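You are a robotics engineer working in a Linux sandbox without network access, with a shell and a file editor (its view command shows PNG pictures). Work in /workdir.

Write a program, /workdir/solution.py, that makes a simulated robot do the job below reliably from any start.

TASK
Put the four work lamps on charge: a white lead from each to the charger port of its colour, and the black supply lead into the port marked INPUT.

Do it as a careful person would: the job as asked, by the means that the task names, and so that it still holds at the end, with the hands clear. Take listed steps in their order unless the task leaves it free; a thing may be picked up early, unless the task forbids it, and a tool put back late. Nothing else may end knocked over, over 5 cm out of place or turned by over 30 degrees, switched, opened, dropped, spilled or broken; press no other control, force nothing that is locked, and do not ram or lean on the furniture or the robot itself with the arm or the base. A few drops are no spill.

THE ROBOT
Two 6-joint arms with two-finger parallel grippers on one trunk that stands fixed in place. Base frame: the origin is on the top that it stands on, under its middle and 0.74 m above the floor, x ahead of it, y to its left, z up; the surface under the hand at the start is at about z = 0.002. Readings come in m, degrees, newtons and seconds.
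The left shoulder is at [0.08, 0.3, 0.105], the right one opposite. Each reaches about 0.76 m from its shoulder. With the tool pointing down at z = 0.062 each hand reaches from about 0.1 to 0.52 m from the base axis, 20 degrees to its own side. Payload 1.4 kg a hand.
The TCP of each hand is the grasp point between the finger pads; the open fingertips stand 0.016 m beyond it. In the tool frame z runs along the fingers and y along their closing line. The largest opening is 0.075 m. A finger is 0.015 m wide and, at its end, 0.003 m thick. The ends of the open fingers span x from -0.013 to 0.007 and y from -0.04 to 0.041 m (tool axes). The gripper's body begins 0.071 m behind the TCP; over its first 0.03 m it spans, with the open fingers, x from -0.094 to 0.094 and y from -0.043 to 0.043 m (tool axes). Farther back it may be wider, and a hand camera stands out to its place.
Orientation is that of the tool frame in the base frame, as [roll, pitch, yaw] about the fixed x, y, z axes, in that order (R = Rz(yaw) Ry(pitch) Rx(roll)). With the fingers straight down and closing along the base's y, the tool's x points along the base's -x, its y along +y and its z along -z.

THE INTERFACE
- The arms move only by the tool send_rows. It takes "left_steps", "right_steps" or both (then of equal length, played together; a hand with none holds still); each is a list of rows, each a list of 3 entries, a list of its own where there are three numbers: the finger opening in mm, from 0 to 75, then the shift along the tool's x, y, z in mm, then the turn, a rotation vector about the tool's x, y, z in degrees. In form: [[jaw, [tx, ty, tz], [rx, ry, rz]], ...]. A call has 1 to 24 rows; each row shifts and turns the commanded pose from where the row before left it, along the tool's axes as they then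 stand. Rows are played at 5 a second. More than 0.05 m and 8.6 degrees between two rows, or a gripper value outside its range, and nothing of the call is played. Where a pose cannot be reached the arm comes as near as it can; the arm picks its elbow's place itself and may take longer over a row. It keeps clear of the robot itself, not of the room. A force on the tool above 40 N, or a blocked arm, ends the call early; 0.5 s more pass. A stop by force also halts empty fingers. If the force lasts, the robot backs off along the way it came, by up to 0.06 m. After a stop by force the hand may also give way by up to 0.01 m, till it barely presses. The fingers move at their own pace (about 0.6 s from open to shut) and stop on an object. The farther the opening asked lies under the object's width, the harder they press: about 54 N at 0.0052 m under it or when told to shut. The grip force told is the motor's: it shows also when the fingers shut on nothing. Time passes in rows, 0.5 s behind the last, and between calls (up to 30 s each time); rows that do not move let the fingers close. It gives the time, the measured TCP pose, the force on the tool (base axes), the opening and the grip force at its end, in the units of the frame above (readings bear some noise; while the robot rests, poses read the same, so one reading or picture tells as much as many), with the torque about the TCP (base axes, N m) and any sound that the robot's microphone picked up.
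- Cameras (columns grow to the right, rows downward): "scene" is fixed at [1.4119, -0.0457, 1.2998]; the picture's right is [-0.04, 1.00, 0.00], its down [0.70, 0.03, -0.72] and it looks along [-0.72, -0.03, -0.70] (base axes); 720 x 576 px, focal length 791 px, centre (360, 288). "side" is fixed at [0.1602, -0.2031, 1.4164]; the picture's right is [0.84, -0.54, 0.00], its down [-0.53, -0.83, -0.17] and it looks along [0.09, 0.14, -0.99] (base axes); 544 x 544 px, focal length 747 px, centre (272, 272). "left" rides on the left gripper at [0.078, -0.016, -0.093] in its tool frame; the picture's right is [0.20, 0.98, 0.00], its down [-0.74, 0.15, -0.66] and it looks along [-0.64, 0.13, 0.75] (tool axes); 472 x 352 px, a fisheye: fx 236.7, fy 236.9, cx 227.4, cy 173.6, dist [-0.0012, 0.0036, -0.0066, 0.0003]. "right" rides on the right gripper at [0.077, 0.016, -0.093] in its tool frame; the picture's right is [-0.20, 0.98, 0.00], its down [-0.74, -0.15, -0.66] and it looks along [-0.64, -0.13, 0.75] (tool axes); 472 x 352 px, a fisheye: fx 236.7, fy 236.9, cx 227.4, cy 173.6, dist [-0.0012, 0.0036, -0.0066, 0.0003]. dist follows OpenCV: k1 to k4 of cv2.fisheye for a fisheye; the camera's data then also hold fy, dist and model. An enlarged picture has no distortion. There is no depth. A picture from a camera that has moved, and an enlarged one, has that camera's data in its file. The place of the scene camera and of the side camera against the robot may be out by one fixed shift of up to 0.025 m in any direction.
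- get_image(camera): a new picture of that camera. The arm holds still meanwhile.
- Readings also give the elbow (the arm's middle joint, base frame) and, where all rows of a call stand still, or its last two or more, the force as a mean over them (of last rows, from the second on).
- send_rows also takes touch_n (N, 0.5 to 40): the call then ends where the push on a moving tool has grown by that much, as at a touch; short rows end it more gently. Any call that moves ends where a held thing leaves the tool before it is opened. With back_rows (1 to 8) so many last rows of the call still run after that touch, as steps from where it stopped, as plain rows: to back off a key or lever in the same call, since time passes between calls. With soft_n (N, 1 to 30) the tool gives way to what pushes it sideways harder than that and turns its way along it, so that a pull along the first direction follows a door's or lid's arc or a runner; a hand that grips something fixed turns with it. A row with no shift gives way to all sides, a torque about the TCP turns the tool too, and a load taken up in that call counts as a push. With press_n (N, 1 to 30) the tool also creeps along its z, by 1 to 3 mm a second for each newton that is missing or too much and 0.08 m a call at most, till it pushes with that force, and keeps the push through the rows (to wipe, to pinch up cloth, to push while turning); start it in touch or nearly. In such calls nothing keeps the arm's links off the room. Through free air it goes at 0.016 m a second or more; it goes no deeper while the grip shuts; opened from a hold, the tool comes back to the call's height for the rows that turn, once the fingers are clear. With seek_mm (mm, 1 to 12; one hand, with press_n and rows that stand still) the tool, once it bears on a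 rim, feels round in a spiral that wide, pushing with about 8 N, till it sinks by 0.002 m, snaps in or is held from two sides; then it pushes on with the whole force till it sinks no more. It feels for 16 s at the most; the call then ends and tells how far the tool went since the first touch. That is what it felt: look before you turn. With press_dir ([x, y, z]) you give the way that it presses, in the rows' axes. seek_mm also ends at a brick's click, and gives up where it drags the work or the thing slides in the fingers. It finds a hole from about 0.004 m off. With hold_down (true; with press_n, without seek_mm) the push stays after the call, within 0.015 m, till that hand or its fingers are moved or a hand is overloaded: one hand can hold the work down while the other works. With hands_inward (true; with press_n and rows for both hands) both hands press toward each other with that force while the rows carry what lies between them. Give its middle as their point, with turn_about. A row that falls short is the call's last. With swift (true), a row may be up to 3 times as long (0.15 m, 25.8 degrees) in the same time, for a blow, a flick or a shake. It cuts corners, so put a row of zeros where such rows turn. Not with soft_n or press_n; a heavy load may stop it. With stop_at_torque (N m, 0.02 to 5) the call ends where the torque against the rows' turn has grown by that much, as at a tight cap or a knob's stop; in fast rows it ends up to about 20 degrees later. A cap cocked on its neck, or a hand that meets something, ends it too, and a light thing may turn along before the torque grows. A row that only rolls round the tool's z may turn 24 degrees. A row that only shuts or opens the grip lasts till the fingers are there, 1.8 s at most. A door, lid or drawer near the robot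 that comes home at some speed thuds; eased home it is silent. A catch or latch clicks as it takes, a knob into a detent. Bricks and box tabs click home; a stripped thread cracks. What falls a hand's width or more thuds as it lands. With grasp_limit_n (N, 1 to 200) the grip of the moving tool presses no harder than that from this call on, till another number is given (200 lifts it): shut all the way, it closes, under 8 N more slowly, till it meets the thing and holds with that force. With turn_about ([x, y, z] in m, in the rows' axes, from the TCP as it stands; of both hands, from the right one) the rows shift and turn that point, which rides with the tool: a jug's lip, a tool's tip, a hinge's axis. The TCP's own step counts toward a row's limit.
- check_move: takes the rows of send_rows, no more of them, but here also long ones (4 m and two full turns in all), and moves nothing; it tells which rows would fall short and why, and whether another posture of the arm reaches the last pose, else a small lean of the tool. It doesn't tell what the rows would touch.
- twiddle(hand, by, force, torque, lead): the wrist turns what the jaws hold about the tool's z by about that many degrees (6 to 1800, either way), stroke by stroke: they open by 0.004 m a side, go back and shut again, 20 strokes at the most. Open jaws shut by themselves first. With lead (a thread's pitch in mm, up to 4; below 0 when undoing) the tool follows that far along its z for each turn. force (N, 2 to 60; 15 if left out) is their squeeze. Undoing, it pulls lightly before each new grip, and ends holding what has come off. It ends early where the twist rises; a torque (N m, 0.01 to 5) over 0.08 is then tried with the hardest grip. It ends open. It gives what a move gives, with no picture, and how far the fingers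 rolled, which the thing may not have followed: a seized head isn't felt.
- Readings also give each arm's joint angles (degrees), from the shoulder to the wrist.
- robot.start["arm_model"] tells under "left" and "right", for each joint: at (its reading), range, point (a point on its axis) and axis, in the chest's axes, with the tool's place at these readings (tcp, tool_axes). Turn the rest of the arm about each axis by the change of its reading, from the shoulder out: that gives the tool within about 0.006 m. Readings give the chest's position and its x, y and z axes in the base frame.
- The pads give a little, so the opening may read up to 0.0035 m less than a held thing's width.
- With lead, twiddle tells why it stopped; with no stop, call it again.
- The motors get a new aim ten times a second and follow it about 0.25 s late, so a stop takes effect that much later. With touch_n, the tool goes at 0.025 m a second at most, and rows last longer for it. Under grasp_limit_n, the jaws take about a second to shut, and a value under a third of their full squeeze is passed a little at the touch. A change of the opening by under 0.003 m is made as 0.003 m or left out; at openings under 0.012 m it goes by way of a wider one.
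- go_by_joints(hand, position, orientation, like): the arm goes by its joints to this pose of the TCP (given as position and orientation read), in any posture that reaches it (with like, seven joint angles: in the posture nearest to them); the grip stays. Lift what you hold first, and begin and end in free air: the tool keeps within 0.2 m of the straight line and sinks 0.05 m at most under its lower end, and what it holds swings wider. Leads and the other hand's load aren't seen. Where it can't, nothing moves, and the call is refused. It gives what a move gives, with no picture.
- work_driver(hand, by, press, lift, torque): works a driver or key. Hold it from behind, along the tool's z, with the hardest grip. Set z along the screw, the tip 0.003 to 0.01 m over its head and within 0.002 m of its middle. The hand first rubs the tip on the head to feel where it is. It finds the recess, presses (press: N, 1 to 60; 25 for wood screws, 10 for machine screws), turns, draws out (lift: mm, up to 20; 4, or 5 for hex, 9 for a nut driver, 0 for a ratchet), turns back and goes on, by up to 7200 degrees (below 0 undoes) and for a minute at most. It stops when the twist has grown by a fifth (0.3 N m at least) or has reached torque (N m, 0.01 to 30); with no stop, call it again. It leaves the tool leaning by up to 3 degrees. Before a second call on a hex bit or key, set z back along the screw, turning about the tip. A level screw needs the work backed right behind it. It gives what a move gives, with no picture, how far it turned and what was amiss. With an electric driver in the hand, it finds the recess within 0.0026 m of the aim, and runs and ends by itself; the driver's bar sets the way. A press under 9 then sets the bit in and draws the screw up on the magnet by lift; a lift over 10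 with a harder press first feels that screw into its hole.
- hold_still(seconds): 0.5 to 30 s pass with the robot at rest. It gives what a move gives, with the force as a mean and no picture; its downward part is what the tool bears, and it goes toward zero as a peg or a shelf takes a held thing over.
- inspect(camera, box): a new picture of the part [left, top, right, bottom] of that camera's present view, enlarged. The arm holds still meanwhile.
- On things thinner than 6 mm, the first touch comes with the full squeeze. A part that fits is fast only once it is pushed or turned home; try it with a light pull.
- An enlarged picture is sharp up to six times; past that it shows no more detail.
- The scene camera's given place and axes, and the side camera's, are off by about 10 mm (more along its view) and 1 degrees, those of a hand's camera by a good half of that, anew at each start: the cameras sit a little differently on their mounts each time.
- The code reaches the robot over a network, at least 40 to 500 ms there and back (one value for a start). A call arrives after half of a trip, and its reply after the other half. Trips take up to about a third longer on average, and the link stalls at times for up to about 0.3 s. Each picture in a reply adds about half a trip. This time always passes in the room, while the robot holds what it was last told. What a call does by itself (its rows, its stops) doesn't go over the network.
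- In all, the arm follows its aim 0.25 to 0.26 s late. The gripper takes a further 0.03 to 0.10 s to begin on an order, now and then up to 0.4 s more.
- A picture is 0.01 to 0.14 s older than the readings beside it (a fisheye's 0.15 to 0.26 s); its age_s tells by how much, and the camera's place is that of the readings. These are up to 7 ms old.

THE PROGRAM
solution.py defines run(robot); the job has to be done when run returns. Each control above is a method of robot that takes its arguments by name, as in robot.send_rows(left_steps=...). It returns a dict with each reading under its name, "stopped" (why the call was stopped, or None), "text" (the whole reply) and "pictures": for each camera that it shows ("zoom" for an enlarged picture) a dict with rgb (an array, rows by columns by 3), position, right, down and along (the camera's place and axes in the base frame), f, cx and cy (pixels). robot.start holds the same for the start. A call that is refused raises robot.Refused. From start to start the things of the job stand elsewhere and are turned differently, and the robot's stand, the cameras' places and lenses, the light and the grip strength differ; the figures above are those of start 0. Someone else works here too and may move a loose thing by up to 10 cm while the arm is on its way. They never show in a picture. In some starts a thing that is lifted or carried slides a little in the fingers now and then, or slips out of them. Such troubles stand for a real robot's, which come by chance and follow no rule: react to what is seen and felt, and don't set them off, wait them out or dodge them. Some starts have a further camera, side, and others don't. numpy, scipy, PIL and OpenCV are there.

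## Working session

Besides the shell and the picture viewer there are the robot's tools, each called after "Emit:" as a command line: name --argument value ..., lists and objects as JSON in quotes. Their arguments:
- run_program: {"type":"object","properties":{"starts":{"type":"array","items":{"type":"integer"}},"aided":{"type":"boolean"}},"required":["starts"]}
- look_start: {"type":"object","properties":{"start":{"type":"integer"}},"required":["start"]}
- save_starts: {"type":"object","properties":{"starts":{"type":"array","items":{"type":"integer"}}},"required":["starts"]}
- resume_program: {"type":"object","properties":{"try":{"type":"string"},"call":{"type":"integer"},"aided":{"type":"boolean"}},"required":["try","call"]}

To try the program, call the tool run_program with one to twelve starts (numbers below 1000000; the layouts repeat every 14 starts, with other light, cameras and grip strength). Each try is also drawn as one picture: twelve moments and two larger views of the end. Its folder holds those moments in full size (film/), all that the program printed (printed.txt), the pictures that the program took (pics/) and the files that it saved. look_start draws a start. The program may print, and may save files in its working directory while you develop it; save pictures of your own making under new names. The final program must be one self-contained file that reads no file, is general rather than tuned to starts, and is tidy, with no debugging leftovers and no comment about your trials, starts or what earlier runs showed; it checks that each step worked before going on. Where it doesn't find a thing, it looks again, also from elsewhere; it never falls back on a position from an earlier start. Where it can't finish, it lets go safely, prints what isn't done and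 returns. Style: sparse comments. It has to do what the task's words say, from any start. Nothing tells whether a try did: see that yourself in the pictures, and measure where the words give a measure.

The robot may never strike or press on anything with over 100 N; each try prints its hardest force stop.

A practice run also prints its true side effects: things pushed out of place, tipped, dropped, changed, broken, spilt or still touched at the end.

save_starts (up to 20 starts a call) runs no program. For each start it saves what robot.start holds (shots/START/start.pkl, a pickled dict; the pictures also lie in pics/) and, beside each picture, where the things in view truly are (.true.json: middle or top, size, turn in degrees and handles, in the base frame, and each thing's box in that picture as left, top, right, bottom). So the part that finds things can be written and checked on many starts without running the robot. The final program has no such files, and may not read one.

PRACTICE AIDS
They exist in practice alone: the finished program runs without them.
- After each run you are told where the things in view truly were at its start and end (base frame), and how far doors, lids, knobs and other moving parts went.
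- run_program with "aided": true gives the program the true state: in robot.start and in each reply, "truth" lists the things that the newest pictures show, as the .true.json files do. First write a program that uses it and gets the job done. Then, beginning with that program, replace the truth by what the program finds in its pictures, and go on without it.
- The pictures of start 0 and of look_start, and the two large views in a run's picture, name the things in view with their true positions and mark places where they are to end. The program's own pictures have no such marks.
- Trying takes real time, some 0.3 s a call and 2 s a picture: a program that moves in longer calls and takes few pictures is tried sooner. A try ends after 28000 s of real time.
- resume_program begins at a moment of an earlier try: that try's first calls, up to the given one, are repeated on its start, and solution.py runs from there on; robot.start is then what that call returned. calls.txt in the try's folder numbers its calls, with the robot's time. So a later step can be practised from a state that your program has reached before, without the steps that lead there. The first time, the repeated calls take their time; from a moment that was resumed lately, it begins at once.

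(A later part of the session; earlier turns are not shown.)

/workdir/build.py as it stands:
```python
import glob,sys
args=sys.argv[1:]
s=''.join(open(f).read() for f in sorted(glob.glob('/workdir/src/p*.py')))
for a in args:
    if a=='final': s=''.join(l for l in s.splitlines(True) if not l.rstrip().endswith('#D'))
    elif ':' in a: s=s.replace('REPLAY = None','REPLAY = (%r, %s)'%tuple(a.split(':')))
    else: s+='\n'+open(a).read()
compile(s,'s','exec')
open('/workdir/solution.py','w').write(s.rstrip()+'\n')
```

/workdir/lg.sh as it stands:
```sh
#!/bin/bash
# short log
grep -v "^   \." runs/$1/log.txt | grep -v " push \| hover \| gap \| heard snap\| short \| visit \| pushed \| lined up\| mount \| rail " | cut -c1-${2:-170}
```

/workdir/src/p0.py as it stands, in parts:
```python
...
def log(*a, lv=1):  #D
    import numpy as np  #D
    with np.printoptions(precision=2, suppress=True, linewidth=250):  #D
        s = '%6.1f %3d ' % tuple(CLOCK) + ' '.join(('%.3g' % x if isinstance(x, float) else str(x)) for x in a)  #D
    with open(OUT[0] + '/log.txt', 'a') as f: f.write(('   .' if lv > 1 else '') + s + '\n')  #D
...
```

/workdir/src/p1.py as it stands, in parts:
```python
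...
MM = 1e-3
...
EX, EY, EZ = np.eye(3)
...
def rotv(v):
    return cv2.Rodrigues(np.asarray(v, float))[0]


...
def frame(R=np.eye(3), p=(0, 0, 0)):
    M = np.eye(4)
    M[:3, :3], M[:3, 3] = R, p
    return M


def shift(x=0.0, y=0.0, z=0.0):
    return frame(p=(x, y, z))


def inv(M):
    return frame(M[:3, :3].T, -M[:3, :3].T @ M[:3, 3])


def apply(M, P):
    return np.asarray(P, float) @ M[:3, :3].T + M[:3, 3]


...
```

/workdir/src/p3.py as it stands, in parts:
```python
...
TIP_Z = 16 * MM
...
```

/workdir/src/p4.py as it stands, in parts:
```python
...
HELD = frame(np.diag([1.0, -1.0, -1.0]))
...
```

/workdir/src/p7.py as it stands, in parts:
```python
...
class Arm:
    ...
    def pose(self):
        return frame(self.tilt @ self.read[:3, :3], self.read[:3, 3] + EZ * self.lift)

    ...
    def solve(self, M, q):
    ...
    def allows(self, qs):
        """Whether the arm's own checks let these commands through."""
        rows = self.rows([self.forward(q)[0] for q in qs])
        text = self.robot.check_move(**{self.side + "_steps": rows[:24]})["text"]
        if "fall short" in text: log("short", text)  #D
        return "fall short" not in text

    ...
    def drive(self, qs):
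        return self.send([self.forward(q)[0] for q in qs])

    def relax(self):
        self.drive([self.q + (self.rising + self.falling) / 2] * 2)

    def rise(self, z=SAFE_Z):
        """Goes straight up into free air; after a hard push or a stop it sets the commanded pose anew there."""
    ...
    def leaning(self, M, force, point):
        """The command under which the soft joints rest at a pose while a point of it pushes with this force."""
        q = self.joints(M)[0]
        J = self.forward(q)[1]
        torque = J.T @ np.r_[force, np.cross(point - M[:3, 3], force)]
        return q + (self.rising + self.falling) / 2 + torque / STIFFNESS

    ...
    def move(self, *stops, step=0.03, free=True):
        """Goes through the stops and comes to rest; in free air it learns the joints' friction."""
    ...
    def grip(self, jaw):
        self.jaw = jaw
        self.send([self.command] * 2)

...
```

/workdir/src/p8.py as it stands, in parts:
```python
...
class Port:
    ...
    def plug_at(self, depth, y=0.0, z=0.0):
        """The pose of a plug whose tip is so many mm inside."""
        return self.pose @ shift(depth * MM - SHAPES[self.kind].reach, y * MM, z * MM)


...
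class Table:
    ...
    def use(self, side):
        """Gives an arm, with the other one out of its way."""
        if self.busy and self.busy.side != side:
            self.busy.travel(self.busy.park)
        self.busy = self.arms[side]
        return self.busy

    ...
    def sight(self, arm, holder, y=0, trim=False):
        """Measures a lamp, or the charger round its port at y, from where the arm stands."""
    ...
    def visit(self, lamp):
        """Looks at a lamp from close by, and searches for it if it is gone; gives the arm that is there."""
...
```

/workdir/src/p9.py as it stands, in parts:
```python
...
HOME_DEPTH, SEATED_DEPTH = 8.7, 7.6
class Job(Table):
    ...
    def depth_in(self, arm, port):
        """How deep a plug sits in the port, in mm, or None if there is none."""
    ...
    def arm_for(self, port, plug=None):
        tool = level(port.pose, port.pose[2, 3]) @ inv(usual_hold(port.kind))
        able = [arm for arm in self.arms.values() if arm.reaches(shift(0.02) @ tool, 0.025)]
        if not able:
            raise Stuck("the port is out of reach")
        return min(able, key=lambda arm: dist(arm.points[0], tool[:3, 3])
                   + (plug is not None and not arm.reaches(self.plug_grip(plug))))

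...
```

View /workdir/v/a.png

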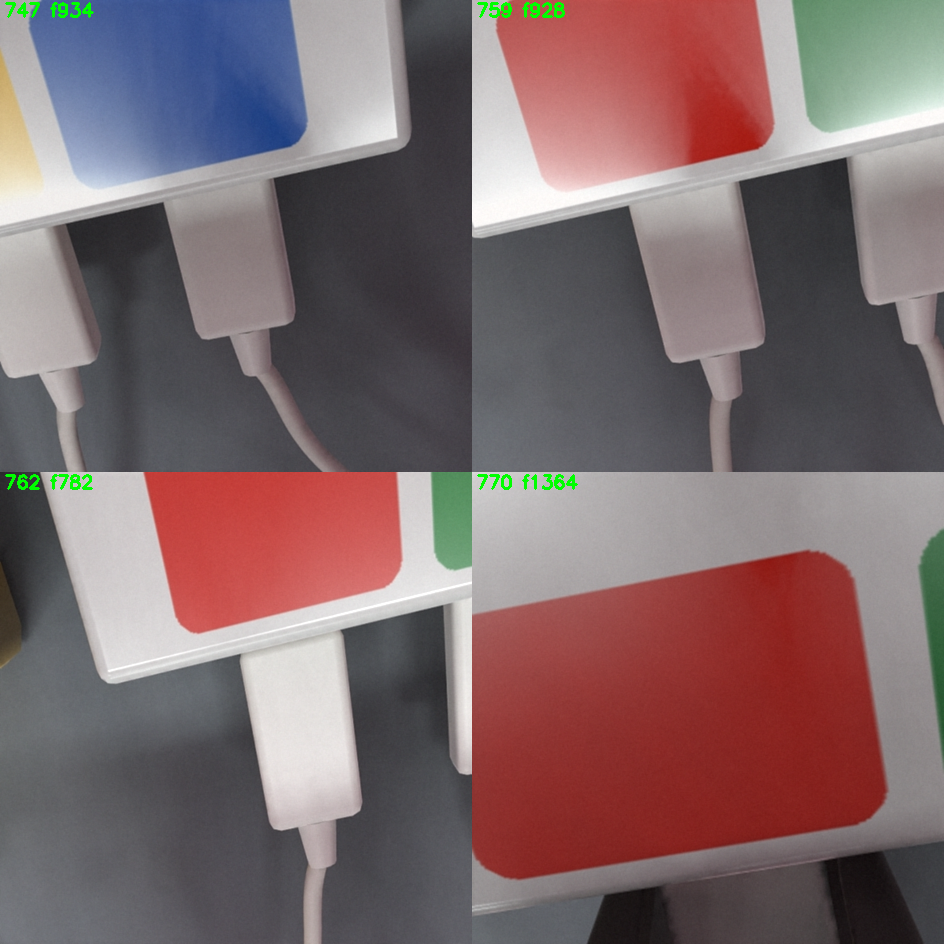

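```bash
cd /workdir && cat > e8.py <<'EOF'
class Done(BaseException): pass
def behind(pitch, below=14):
    return shift(5.8 * MM, 0, TIP_Z - below * MM) @ frame(rotv(EY * pitch)) @ shift(28 * MM) @ HELD
def new_check(self, port):
    arm = self.visit(port.holder) if port.y is None else self.use(self.arm_for(port).side)
    depth = self.depth_in(arm, port)
    if CLOCK[1] < REPLAY[1]: return depth >= SEATED_DEPTH
    hold = behind(-0.05)
    log('tool z', (port.plug_at(0) @ inv(hold))[:3, 2])
    arm.jaw = 16
    for height in (35, 25, 0):
        self.sight(arm, port.holder, port.y or 0)
        arm.move(port.plug_at(depth - 4, 0, height) @ inv(hold), step=0.006, free=height > 0)
    log('behind', self.tip(arm, port, hold))
    arm.grip(8)
    arm.move(port.plug_at(depth - 1) @ inv(hold), step=0.006, free=False)
    tip = self.tip(arm, port, hold)
    log('behind', tip, arm.gap / MM)
    for force in (4, 8, 11, 14, 16, 18, 20, 22, 24, 26):
        plug = port.plug_at(tip[0] + 1, *tip[1:])
        command = arm.leaning(plug @ inv(hold), force * port.pose[:3, 0], apply(plug, (-28 * MM, 0, 0)))
        if not arm.allows([command]): break
        now = arm.solve(arm.command, arm.q)[0]
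        steps = int(np.abs(command - now).max() / 0.1) + 1
        arm.drive([now + (command - now) * min(1, k / steps) for k in range(1, steps + 3)])
        tip = self.tip(arm, port, hold)
        log('push', force, tip, arm.force, arm.gap / MM)
        if force in (8, 20): self.robot_ = arm.robot.get_image(camera='scene')
        if 'snap' in arm.heard: break
    arm.relax(); arm.adrift = True
    arm.move(shift(0.004) @ arm.pose, step=0.008, free=False)
    arm.grip(14)
    arm.rise()
    log('after', self.depth_in(arm, port))
    raise Done
old_check = Job.check
def check(self, port):
    if port.name == 'red port' and CLOCK[1] > REPLAY[1] - 10: return new_check(self, port)
    return old_check(self, port)
Job.check = check
old_run = run
def run(robot):
    try: old_run(robot)
    except Done: pass
EOF
python build.py e8.py 022_start38:762; sed -n 758,766p runs/022_start38/calls.txt; grep -n "" runs/022_start32/log.txt | grep -v "^[0-9]*:   \." | awk '/red port/{f=1} f' | cut -c1-150 | head -50
```

```text
758 932.8 s inspect
759 933.4 s inspect
760 935.1 s send_rows
761 935.3 s inspect
762 935.7 s inspect
763 936.1 s inspect
764 939.1 s send_rows
765 939.3 s inspect
766 941.2 s send_rows
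491: 534.8 354 SERVE red port
495: 537.9 356 visit red (182 -486 54, -3)
498: 541.0 358 refind flat (316 -431 6, 153) -> (318 -429 5, 158) 0.977
501: 544.2 360 hover [-1.17 -0.27  0.49 17.77 -1.46 29.35] 5.49 1
503: 549.4 362 gap 15 [-0.7 -0.2  3.4]
506: 552.1 364 hold flat [-0.42 -0.27 -0.1  -2.88 -0.01 -0.24] 0.871 15
516: 561.9 371 hold flat [-0.48 -0.44 -0.11 -2.88  0.   -0.28] 0.826 15
525: 567.3 376 lined up [-3.22  0.03 -0.43]
531: 572.1 380 push 5 [0. 0. 0.] [ 2.55 -0.35  0.68] [1.8 1.  2. ]
534: 574.3 382 push 5 [0. 0. 0.] [ 2.6  -0.32  0.67] [ 3.4  0.  -0.1]
537: 576.4 384 push 8 [0. 0. 0.] [ 2.69 -0.3   0.68] [ 5.4 -0.4  1.1]
540: 578.8 387 push 11 [0. 0. 0.] [ 4.04 -0.16  0.7 ] [ 9.5  0.3 -1.9]
543: 581.1 390 push 14 [0. 0. 0.] [ 4.1  -0.18  0.69] [11.6 -1.3 -1. ]
544: 581.1 391 short right hand would fall short: row 1 (row 1: the arm would meet the robot's body; short by 0.01 m and 2.0 degrees; no clear posture
547: 584.0 394 push 15 [0. 0. 0.] [ 4.22 -0.14  0.72] [12.8 -1.1 -1.1]
548: 584.0 395 short right hand would fall short: row 1 (row 1: the arm would meet the robot's body; short by 0.017 m and 5.0 degrees; no clear postur
549: 587.2 397 STOPPED right stopped in row 3 (right hand): the arm was blocked; the commanded pose is now the measured one [] [-0.1 -0.9 -1.1] 0.015
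552: 587.2 398 push 16 [0.   0.   0.04] [ 4.35 -0.12  0.71] [-0.1 -0.9 -1.1]
553: 587.2 399 short right hand would fall short: row 4, 5 (row 4: the arm would meet the robot's body; short by 0.008 m and 2.0 degrees; no clear pos
554: 587.2 400 short right hand would fall short: row 4 (row 4: the arm would meet the robot's body; short by 0.025 m and 6.0 degrees; no clear postur
555: 587.2 401 short right hand would fall short: row 4 (row 4: the arm would meet the robot's body; short by 0.011 m and 3.0 degrees; no clear postur
556: 587.2 402 short right hand would fall short: row 4, 5 (row 4: the arm would meet the robot's body; short by 0.01 m and 2.0 degrees; no clear post
557: 587.2 403 short right hand would fall short: row 4 (row 4: the arm would meet the robot's body; short by 0.027 m and 6.0 degrees; no clear postur
558: 587.2 404 short right hand would fall short: row 4 (row 4: the arm would meet the robot's body; short by 0.013 m and 3.0 degrees; no clear postur
559: 587.2 405 short right hand would fall short: row 4, 5 (row 4: the arm would meet the robot's body; short by 0.007 m and 2.0 degrees; no clear pos
560: 587.2 406 short right hand would fall short: row 5 (row 5: the arm would meet the robot's body; short by 0.022 m and 6.0 degrees; no clear postur
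561: 587.2 407 short right hand would fall short: row 4 (row 4: the arm would meet the robot's body; short by 0.009 m and 2.0 degrees; no clear postur
562: 587.2 408 short right hand would fall short: row 4, 5 (row 4: the arm would meet the robot's body; short by 0.007 m and 2.0 degrees; no clear pos
563: 587.2 409 short right hand would fall short: row 4 (row 4: the arm would meet the robot's body; short by 0.023 m and 6.0 degrees; no clear postur
564: 587.2 410 short right hand would fall short: row 4 (row 4: the arm would meet the robot's body; short by 0.01 m and 2.0 degrees; no clear posture
565: 587.2 411 short right hand would fall short: row 4, 5 (row 4: the arm would meet the robot's body; short by 0.008 m and 2.0 degrees; no clear pos
566: 587.2 412 short right hand would fall short: row 4 (row 4: the arm would meet the robot's body; short by 0.025 m and 6.0 degrees; no clear postur
567: 587.2 413 short right hand would fall short: row 4 (row 4: the arm would meet the robot's body; short by 0.011 m and 3.0 degrees; no clear postur
568: 587.2 414 short right hand would fall short: row 4, 5 (row 4: the arm would meet the robot's body; short by 0.008 m and 2.0 degrees; no clear pos
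569: 587.2 415 short right hand would fall short: row 4 (row 4: the arm would meet the robot's body; short by 0.025 m and 6.0 degrees; no clear postur
570: 587.2 416 short right hand would fall short: row 4 (row 4: the arm would meet the robot's body; short by 0.01 m and 2.0 degrees; no clear posture
571: 596.3 418 STOPPED right None ["right hand out of reach, approached as far as the arm canrow 5 (row 5: the arm would meet the robot's body; short 
574: 596.3 419 push 16 [0.   0.   0.04] [ 4.42 -0.08  0.74] [16.2 -1.4 -3.2]
575: 596.3 420 short right hand would fall short: row 1, 2, 3, 4 (row 1: the arm would meet the robot's body; short by 0.033 m and 8.0 degrees; no cle
576: 596.3 421 short right hand would fall short: row 1, 2, 3, 4 (row 1: the arm would meet the robot's body; short by 0.03 m and 7.0 degrees; no clea
577: 596.3 422 short right hand would fall short: row 1, 2, 3, 4 (row 1: the arm would meet the robot's body; short by 0.027 m and 7.0 degrees; no cle
578: 596.3 423 short right hand would fall short: row 1, 2, 3, 4 (row 1: the arm would meet the robot's body; short by 0.034 m and 8.0 degrees; no cle
579: 596.3 424 short right hand would fall short: row 1, 2, 3, 4 (row 1: the arm would meet the robot's body; short by 0.03 m and 7.0 degrees; no clea
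580: 596.3 425 short right hand would fall short: row 1, 2, 3 (row 1: the arm would meet the robot's body; short by 0.036 m and 8.0 degrees; no clear 
581: 596.3 426 short right hand would fall short: row 1, 2, 3, 4, 5 (row 1: the arm would meet the robot's body; short by 0.026 m and 7.0 degrees; no 
582: 596.3 427 short right hand would fall short: row 1, 2, 3, 4 (row 1: the arm would meet the robot's body; short by 0.03 m and 8.0 degrees; no clea
583: 596.3 428 short right hand would fall short: row 1, 2, 3, 4 (row 1: the arm would meet the robot's body; short by 0.026 m and 7.0 degrees; no cle
584: 596.3 429 short right hand would fall short: row 1, 2, 3, 4 (row 1: the arm would meet the robot's body; short by 0.033 m and 8.0 degrees; no cle
585: 596.3 430 short right hand would fall short: row 1, 2, 3, 4 (row 1: the arm would meet the robot's body; short by 0.03 m and 7.0 degrees; no clea
586: 596.3 431 short right hand would fall short: row 1, 2, 3, 4 (row 1: the arm would meet the robot's body; short by 0.026 m and 7.0 degrees; no cle
```

Emit:
resume_program --try "022_start38" --call 762

```text
start 38: the program ran to its end; ended at 996 s after 32 calls; force stops 0; side effects: none; picture: runs/024_start38/film.png
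truly, at the start (base frame, m): white lead middle [0.426, -0.427, 0.004]; white flat plug middle [0.353, -0.346, 0.007], turned 56.0 degrees; white round plug middle [0.323, -0.39, 0.007], turned 56.0 degrees; white lead middle [0.426, -0.218, 0.004]; white flat plug middle [0.321, -0.247, 0.007], turned 120.0 degrees; white round plug middle [0.347, -0.294, 0.007], turned 120.0 degrees; white lead middle [0.501, 0.108, 0.0]; white flat plug middle [0.418, 0.038, 0.007], turned 116.0 degrees; white round plug middle [0.395, 0.086, 0.007], turned 116.0 degrees; white lead middle [0.421, 0.134, 0.006]; white flat plug middle [0.315, 0.093, 0.007], turned 82.0 degrees; white round plug middle [0.322, 0.147, 0.007], turned 82.0 degrees; black supply lead middle [0.348, -0.047, 0.004]; black round plug middle [0.308, -0.154, 0.007], turned 82.0 degrees; lantern deck middle [0.382, 0.468, 0.028], turned 82.0 degrees; yellow work lamp middle [0.212, -0.267, 0.028], turned 88.0 degrees
truly, at the end (base frame, m): white lead middle [0.331, -0.278, 0.015]; white flat plug middle [0.234, -0.179, 0.029], turned 90.0 degrees; white round plug middle [0.233, -0.379, 0.028], turned 91.0 degrees; white lead middle [0.333, -0.177, 0.013]; white flat plug middle [0.234, -0.083, 0.028], turned 90.0 degrees; white round plug middle [0.233, -0.267, 0.027], turned 90.0 degrees; white lead middle [0.326, -0.029, 0.015]; white flat plug middle [0.234, -0.147, 0.028], turned 91.0 degrees; white round plug middle [0.233, 0.087, 0.028], turned 90.0 degrees; white lead middle [0.322, 0.078, 0.015]; white flat plug middle [0.234, -0.051, 0.028], turned 90.0 degrees; white round plug middle [0.233, 0.196, 0.028], turned 90.0 degrees; black supply lead middle [0.322, -0.038, 0.008]; black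 round plug middle [0.233, -0.115, 0.028], turned 90.0 degrees; yellow work lamp middle [0.185, -0.267, 0.028], turned 90.0 degrees; lantern deck middle [0.382, 0.468, 0.028], turned 82.0 degrees
```

```bash
cd /workdir; awk '$2+0>=762 || ($1=="." && $3+0>=762)' runs/024_start38/log.txt | tail -45 | cut -c1-190; ls runs/024_start38/pics | tail
```

```text
   . 932.6 757 move right [ 266.23 -180.09   82.  ] err [-0.03 -0.71  1.36] [-0.13 -0.47  0.12 -0.01  0.03 -0.02] [-5.24 -3.25  3.64 -0.01  0.02 -5.25]
   . 932.6 758 pic 758 right new_check/depth_in/sight
   . 932.6 758 trim right [-0.84 -1.72  0.06] 0.0208
   . 932.6 759 pic 759 right check/new_check/depth_in
   . 935.1 760 move right [ 280.76 -194.86   82.  ] err [ 0.04 -0.34 -0.88] [-0.04  0.34 -0.11  0.11  0.03 -0.14] [-3.7   1.88 -1.66 -0.03  0.12 -3.81]
   . 935.1 761 pic 761 right new_check/depth_in/sight
   . 935.1 761 trim right [-0.91 -1.78  0.06] 0.0455
   . 935.1 762 pic 762 right check/new_check/depth_in
 935.1 762 seated red port 6.41 1
 935.1 762 tool z [-0.05 -0.   -1.  ]
   . 935.1 763 pic 763 right check/new_check/sight
   . 968.8 764 move right [ 260.05 -180.37   64.66] err [-0.25 -2.13 -1.41] [-0.21  0.62 -0.18  0.43  0.37  0.14] [ 3.71  0.21  4.23 -2.16 -1.26  3.77]
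   . 968.8 765 pic 765 right check/new_check/sight
   . 970.9 766 move right [ 259.36 -179.41   55.33] err [-1.06 -1.09 -0.78] [-0.12 -0.09  0.33 -0.05  0.02  0.03] [ 0.31 -0.06  1.8  -2.59 -0.61 -0.02]
   . 970.9 767 pic 767 right check/new_check/sight
   . 973.6 768 move right [ 259.35 -179.31   30.27] err [-0.95 -0.59 -2.33] [-0.05  0.18  0.42 -0.39 -0.02 -0.01] [ 0.15  2.11  3.46 -5.69 -0.01  0.  ]
   . 973.6 769 pic 769 right new_check/tip/sight
   . 973.6 769 tip [ 0.08 -0.17 -0.14  2.64  0.44 -2.3 ] F [ 0.5  0.7 -2. ] site [ 201.63 -118.25   55.08] [0.17 0.24 2.93]
 973.6 769 behind [ 2.64  0.44 -2.3 ]
   . 976.8 771 move right [ 255.61 -179.5    30.38] err [ 0.39 -0.3   0.77] [-0.03 -0.33  0.1  -0.08  0.11  0.02] [ 0.33 -0.86  0.38  0.29 -0.03  0.19]
   . 976.8 772 pic 772 right new_check/tip/sight
   . 976.8 772 tip [-0.08  0.33 -0.05  5.4   0.25  0.56] F [-1.4 -0.5 -0.5] site [ 202.   -118.24   54.96] [0.11 0.23 2.93]
 976.8 772 behind [5.4  0.25 0.56] 8.6
   . 978.7 775 pic 775 right new_check/tip/sight
   . 978.7 775 tip [-0.06  0.31 -0.04  5.43  0.27  0.57] F [ 5.1 -0.3  0.2] site [ 200.27 -118.67   55.62] [0.02 0.61 3.03]
 978.7 775 push 4 [5.43 0.27 0.57] [ 5.1 -0.3  0.2] 8.6
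   . 980.9 778 pic 778 right new_check/tip/sight
   . 980.9 778 tip [-0.02  0.31 -0.04  5.46  0.42  0.55] F [ 9.   0.6 -0.5] site [ 199.6  -118.72   55.55] [0.05 0.82 3.02]
 980.9 778 push 8 [5.46 0.42 0.55] [ 9.   0.6 -0.5] 8.6
   . 983.1 782 pic 782 right new_check/tip/sight
   . 983.1 782 tip [-0.04  0.28 -0.04  5.52  0.41  0.52] F [12.3  1.  -1.5] site [ 198.92 -118.98   56.03] [-0.07  0.98  3.02]
 983.1 782 push 11 [5.52 0.41 0.52] [12.3  1.  -1.5] 8.6
 985.0 784 heard snap
   . 985.0 785 pic 785 right new_check/tip/sight
   . 985.0 785 tip [0.11 0.04 0.13 7.25 0.42 0.66] F [14.8 -0.2 -2.6] site [ 197.92 -119.11   56.09] [-0.14  1.24  3.05]
 985.0 785 push 14 [7.25 0.42 0.66] [14.8 -0.2 -2.6] 8.6
   . 988.5 787 move right [ 257.4  -179.6    31.05] err [-2.3  0.5 -1.7] [0.36 0.52 0.02 0.25 0.08 0.33] [-0.35  0.75 -0.86  0.13  0.03 -0.35]
   . 991.5 789 move right [ 256.2 -179.    82. ] err [1.8  1.   2.85] [ 0.03 -0.68 -0.17 -0.22  0.01  0.06] [ 0.   -3.55 -8.58 12.12 -0.   -0.  ]
   . 993.9 791 move right [ 259.07 -179.99   82.  ] err [-0.67  1.39  1.55] [ 0.17 -0.29 -0.08  0.13 -0.23  0.28] [ 0.16 -2.18  2.96 -3.93  0.95  0.42]
   . 993.9 792 pic 792 right new_check/depth_in/sight
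   . 993.9 793 pic 793 right new_check/depth_in/sight
   . 993.9 793 trim right [-0.79 -1.7   0.06] -0.253
   . 993.9 794 pic 794 right check/new_check/depth_in
 993.9 794 seated red port 8.82 1
 993.9 794 after 8.82
838_zoom.json
838_zoom.png
841_zoom.json
841_zoom.png
848_zoom.json
848_zoom.png
849_zoom.json
849_zoom.png
850_zoom.json
850_zoom.png
```

```bash
cd /workdir && tail -7 runs/023_start4/printed.txt; ./lg.sh 022_start32 260 | sed -n 1,45p; grep -n "over lamp" -B8 -A12 runs/022_start32/log.txt | cut -c1-200 | head -50
```

```text
0.08 0.11 0.4 ['ok', 'ok', 'ok', 'ok', 'ok', 'ok', 'ok']
0.08 0.13 -0.4 ['ok', 'ok', 'ok', 'ok', 'ok', 'ok', 'ok']
0.08 0.13 0 ['ok', 'ok', 'ok', 'ok', 'b007', 'ok', 'b02 ']
0.08 0.13 0.4 ['ok', 'ok', 'ok', 'ok', 'ok', 'ok', 'ok']
0.07 0.15 -0.4 ['ok', 'b009', 'ok', 'ok', 'b017', 'ok', 'b024']
0.07 0.15 0 ['b006', 'b02 ', 'ok', 'ok', 'b026', 'ok', 'b036']
0.07 0.15 0.4 ['ok', 'ok', 'ok', 'ok', 'ok', 'ok', 'ok']
  23.1  14 charger (203 -205 54, -3) ['red', 'green', 'yellow', 'blue']
  26.6  16 lamp yellow (192 -373 54, -4)
  26.6  16 lamp red (180 -481 54, -2)
  38.2  21 lamp green (213 -12 54, -1)
  45.8  25 lamp blue (89 89 54, -6)
 166.9  74 pair [49, 46, 41, 49]
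 166.9  74 plug flat (304 -6 8, 179) 0.973 (301 31 6, 179)
 166.9  74 plug flat (316 -296 6, 146) 0.962 (290 -351 6, 149)
 166.9  74 plug flat (316 -431 6, 153) 0.935 (290 -479 6, 161)
 166.9  74 plug flat (232 67 6, -163) 0.915 (210 121 5, -163)
 166.9  74 plug round (210 121 5, -163) 0.911 (232 67 6, -163)
 166.9  74 plug round (290 -479 6, 161) 0.907 (316 -431 6, 153)
 166.9  74 plug round (301 31 6, 179) 0.898 (304 -6 8, 179)
 166.9  74 plug round (290 -351 6, 149) 0.887 (316 -296 6, 146)
 166.9  74 plug black (275 -160 6, 173) 0.81 
 171.8  76 refind round (210 121 5, -163) -> (208 115 4, -163) 0.909
 189.9  86 lay [330.   122.16] [330.   132.16] 0.02
 200.2  92 refind flat (232 67 6, -163) -> (229 64 4, -161) 0.926
 218.3 102 lay [360.    72.16] [360.    72.16] 0
 233.2 110 over lamp [  0.03   0.78   0.01   1.88  -0.18 -36.43]
 235.7 112 over lamp [  0.02   0.17   0.01   0.79  -0.26 -22.37]
 243.3 117 SERVE INPUT
 250.3 120 refind black (275 -160 6, 173) -> (283 -172 7, 174) 0.742
 261.2 126 hold black [-0.02  0.19 -0.39 -1.24 -0.04 -0.7 ] 0.899 8.5
 270.3 133 hold black [-0.07  0.02 -0.29 -1.23 -0.02 -0.63] 0.738 8.5
 293.9 155 STOPPED right stopped in row 5 (right hand): the arm was blocked; the commanded pose is now the measured one [] [ 0.  -0.8 -1.1] 0.0085
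 310.0 170 seated INPUT 8.6 1
 310.0 170 SERVE yellow lamp
 317.0 174 refind round (290 -351 6, 149) -> (289 -349 6, 149) 0.901
 331.0 182 hold round [ 0.07  0.11 -0.4  -0.97 -0.01 -0.05] 0.85 8.5
 340.8 189 hold round [ 0.03 -0.01 -0.23 -1.09 -0.02 -0.17] 0.825 8.5
 395.4 243 seated yellow lamp 9.46 1
 395.4 243 SERVE yellow port
 401.5 247 refind flat (316 -296 6, 146) -> (317 -299 5, 148) 0.979
 412.4 253 hold flat [-0.54 -0.69  0.02  0.36  0.04 -0.14] 0.974 15
 422.1 260 hold flat [-0.48 -0.8  -0.07  0.33  0.01 -0.18] 0.987 15
 456.8 292 seated yellow port 9.2 1
 456.8 292 SERVE red lamp
 464.9 296 refind round (290 -479 6, 161) -> (292 -476 5, 161) 0.889
 479.2 304 hold round [ 0.03  0.61 -0.17 -0.14  0.04 -0.34] 0.915 8.5
 488.5 311 hold round [-0.05  0.65 -0.19 -0.33  0.03 -0.65] 0.89 8.5
 534.8 354 seated red lamp 9.75 1
 534.8 354 SERVE red port
 541.0 358 refind flat (316 -431 6, 153) -> (318 -429 5, 158) 0.977
 552.1 364 hold flat [-0.42 -0.27 -0.1  -2.88 -0.01 -0.24] 0.871 15
162-   . 226.6 106 move left [360.6  71.7  82. ] err [ 2.1  -1.    0.61] [-0.03 -0.04 -0.16 -0.39  0.02 -0.04] [ -0.    -1.98 -11.22  13.2   -0.    -0.  ]
163-   . 230.9 107 move left [ 87.24  84.15 110.  ] err [ 0.26 -0.75  3.41] [ 0.06 -0.39 -0.49  0.33  0.05 -0.38] [ 51.9  -34.68  37.13  -1.98   0.77 -43.96]
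164-   . 230.9 108 pic 108 left settle/visit/sight
165-   . 230.9 108 trim left [0.89 0.33 0.  ] -2.69
166- 230.9 108 visit blue (87 84 54, -6)
167-   . 233.2 109 move left [87.14 84.05 95.  ] err [-0.14  2.05 -3.09] [ 0.    0.45  0.43 -0.01  0.04  0.11] [-0.03  0.73  3.73 -3.89 -0.07  0.26]
168-   . 233.2 110 pic 110 left settle/carry/sight
169-   . 233.2 110 trim left [0.81 0.25 0.  ] -3.17
170: 233.2 110 over lamp [  0.03   0.78   0.01   1.88  -0.18 -36.43]
171-   . 235.7 111 move left [86.98 84.21 78.  ] err [ 0.32  0.69 -0.67] [-0.11  0.07  0.12 -0.    0.01  0.08] [-0.04  0.16  2.81 -3.74 -0.12 -0.03]
172-   . 235.7 112 pic 112 left settle/carry/sight
173-   . 235.7 112 trim left [0.79 0.24 0.  ] -3.13
174: 235.7 112 over lamp [  0.02   0.17   0.01   0.79  -0.26 -22.37]
175- 238.0 113 STOPPED left None ["left hand out of reach, approached as far as the arm canrow 4 (row 4: the arm would meet the robot's body; short by 0.005 m and 0.0 degrees)"] [-0.9 -0.3  3.1] 0.074
176- 238.0 113 TROUBLE settle a move was cut short settle/carry/move
177-   . 242.2 116 move left [86.5 83.  82. ] err [ 0.7  -3.5  -0.13] [-0.11  0.5  -0.5  -0.3  -0.06 -0.21] [ 0.   -1.05 -4.09  5.14  0.    0.  ]
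178- 243.3 117 SERVE INPUT
179-   . 247.6 118 move left [397.1 294.9 117. ] err [ 2.2  -1.8   4.17] [ 0.25 -0.26 -0.72  0.12 -0.1   0.06] [-85.07  27.01 -39.66  13.95  -1.56  11.02]
180-   . 250.3 119 move right [ 308.6  -164.56   82.  ] err [-3.2  -0.74 -1.62] [ 0.16 -0.39  0.87 -0.22  0.05  0.08] [ 24.08 -13.31  27.5  -14.11   1.14  30.67]
181-   . 250.3 120 pic 120 right fetch/pick/refind
182- 250.3 120 refind black (275 -160 6, 173) -> (283 -172 7, 174) 0.742
183-   . 253.3 121 move right [ 299.61 -174.16   37.88] err [-2.11 -0.74 -1.8 ] [ 0.08  0.3   0.17  0.18  0.   -0.28] [ -0.98   0.28   9.64 -10.2   -0.06  -1.62]
184-   . 253.3 122 pic 122 right serve/fetch/pick
185- 253.3 122 hover [-0.22 -0.48  0.57 14.07 -1.76 29.51] 6.72 0.924
186-   . 257.1 123 move right [ 299.91 -177.25   12.57] err [-1.31 -0.65  5.41] [-0.03 -0.32 -0.88  1.73 -0.02  0.03] [-0.66  1.63  3.71 -6.02 -0.02 -0.12]
--
740-   . 791.7 563 move right [ 398.  -294.7  124. ] err [-1.2  -1.5  -1.34] [-0.3  -0.14  0.53 -0.21 -0.15 -0.22] [-46.69  -4.29  -3.07  10.37  -2.74 -46.31]
741-   . 796.3 564 move left [ 87.48  84.09 110.  ] err [ 0.72  2.31 -0.92] [-0.18 -0.26  0.5  -0.    0.02 -0.19] [ 84.85 -28.26  35.93  -8.46   1.36 -11.35]
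742-   . 796.3 565 pic 565 left settle/visit/sight
743-   . 796.3 565 trim left [0.82 0.25 0.  ] -2.84
744- 796.3 565 visit blue (87 84 54, -6)
745-   . 798.5 566 move left [87.13 84.29 95.  ] err [-0.03  1.41 -0.14] [0.12 0.03 0.07 0.25 0.24 0.21] [ 0.2   0.08  2.77 -3.51 -0.2  -0.1 ]
746-   . 798.5 567 pic 567 left settle/carry/sight
747-   . 798.5 567 trim left [0.84 0.3  0.  ] -2.8
748: 798.5 567 over lamp [ -0.12   0.41  -0.08   1.57   0.13 -39.9 ]
749-   . 801.0 568 move left [86.81 84.15 78.  ] err [ 0.09 -0.75 -0.5 ] [ 0.05  0.18 -0.05 -0.14  0.12  0.14] [-0.02  0.55  3.3  -4.22 -0.19 -0.1 ]
750-   . 801.0 569 pic 569 left settle/carry/sight
751-   . 801.0 569 trim left [0.9  0.26 0.  ] -3.36
752: 801.0 569 over lamp [ -0.15   0.07  -0.07  -0.66   0.38 -21.94]
753- 803.2 570 STOPPED left None ["left hand out of reach, approached as far as the arm canrow 4 (row 4: the arm would meet the robot's body; short by 0.006 m and 0.0 degrees)"] [-0.6  0.8  2.3] 0.074
754- 803.2 570 TROUBLE serve a move was cut short serve/settle/carry/move
755-   . 807.4 573 move left [86.6 83.6 82. ] err [ 0.3   0.6  -3.96] [-0.1   0.33  0.65 -0.66 -0.04 -0.11] [ 0.   -1.04 -4.06  5.1   0.   -0.  ]
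756- 808.5 574 SERVE blue lamp
757-   . 810.2 575 move left [ 86.59  84.1  110.  ] err [ 0.61 -3.3   3.34] [-0.23 -0.05 -0.84  0.08 -0.21 -0.06] [ 0.09 -1.13 -5.69  5.86 -0.13  0.02]
758-   . 810.2 576 pic 576 left settle/visit/sight
759-   . 810.2 576 trim left [0.9  0.24 0.  ] -3.14
760- 810.2 576 visit blue (88 84 54, -6)
761-   . 812.4 577 move left [87.65 84.24 95.  ] err [-1.35  0.16  0.56] [ 0.29 -0.   -0.12  0.2  -0.01  0.24] [-0.04  0.33  4.04 -3.57  0.18 -0.09]
762-   . 812.4 578 pic 578 left settle/carry/sight
763-   . 812.4 578 trim left [0.89 0.33 0.  ] -2.75
```

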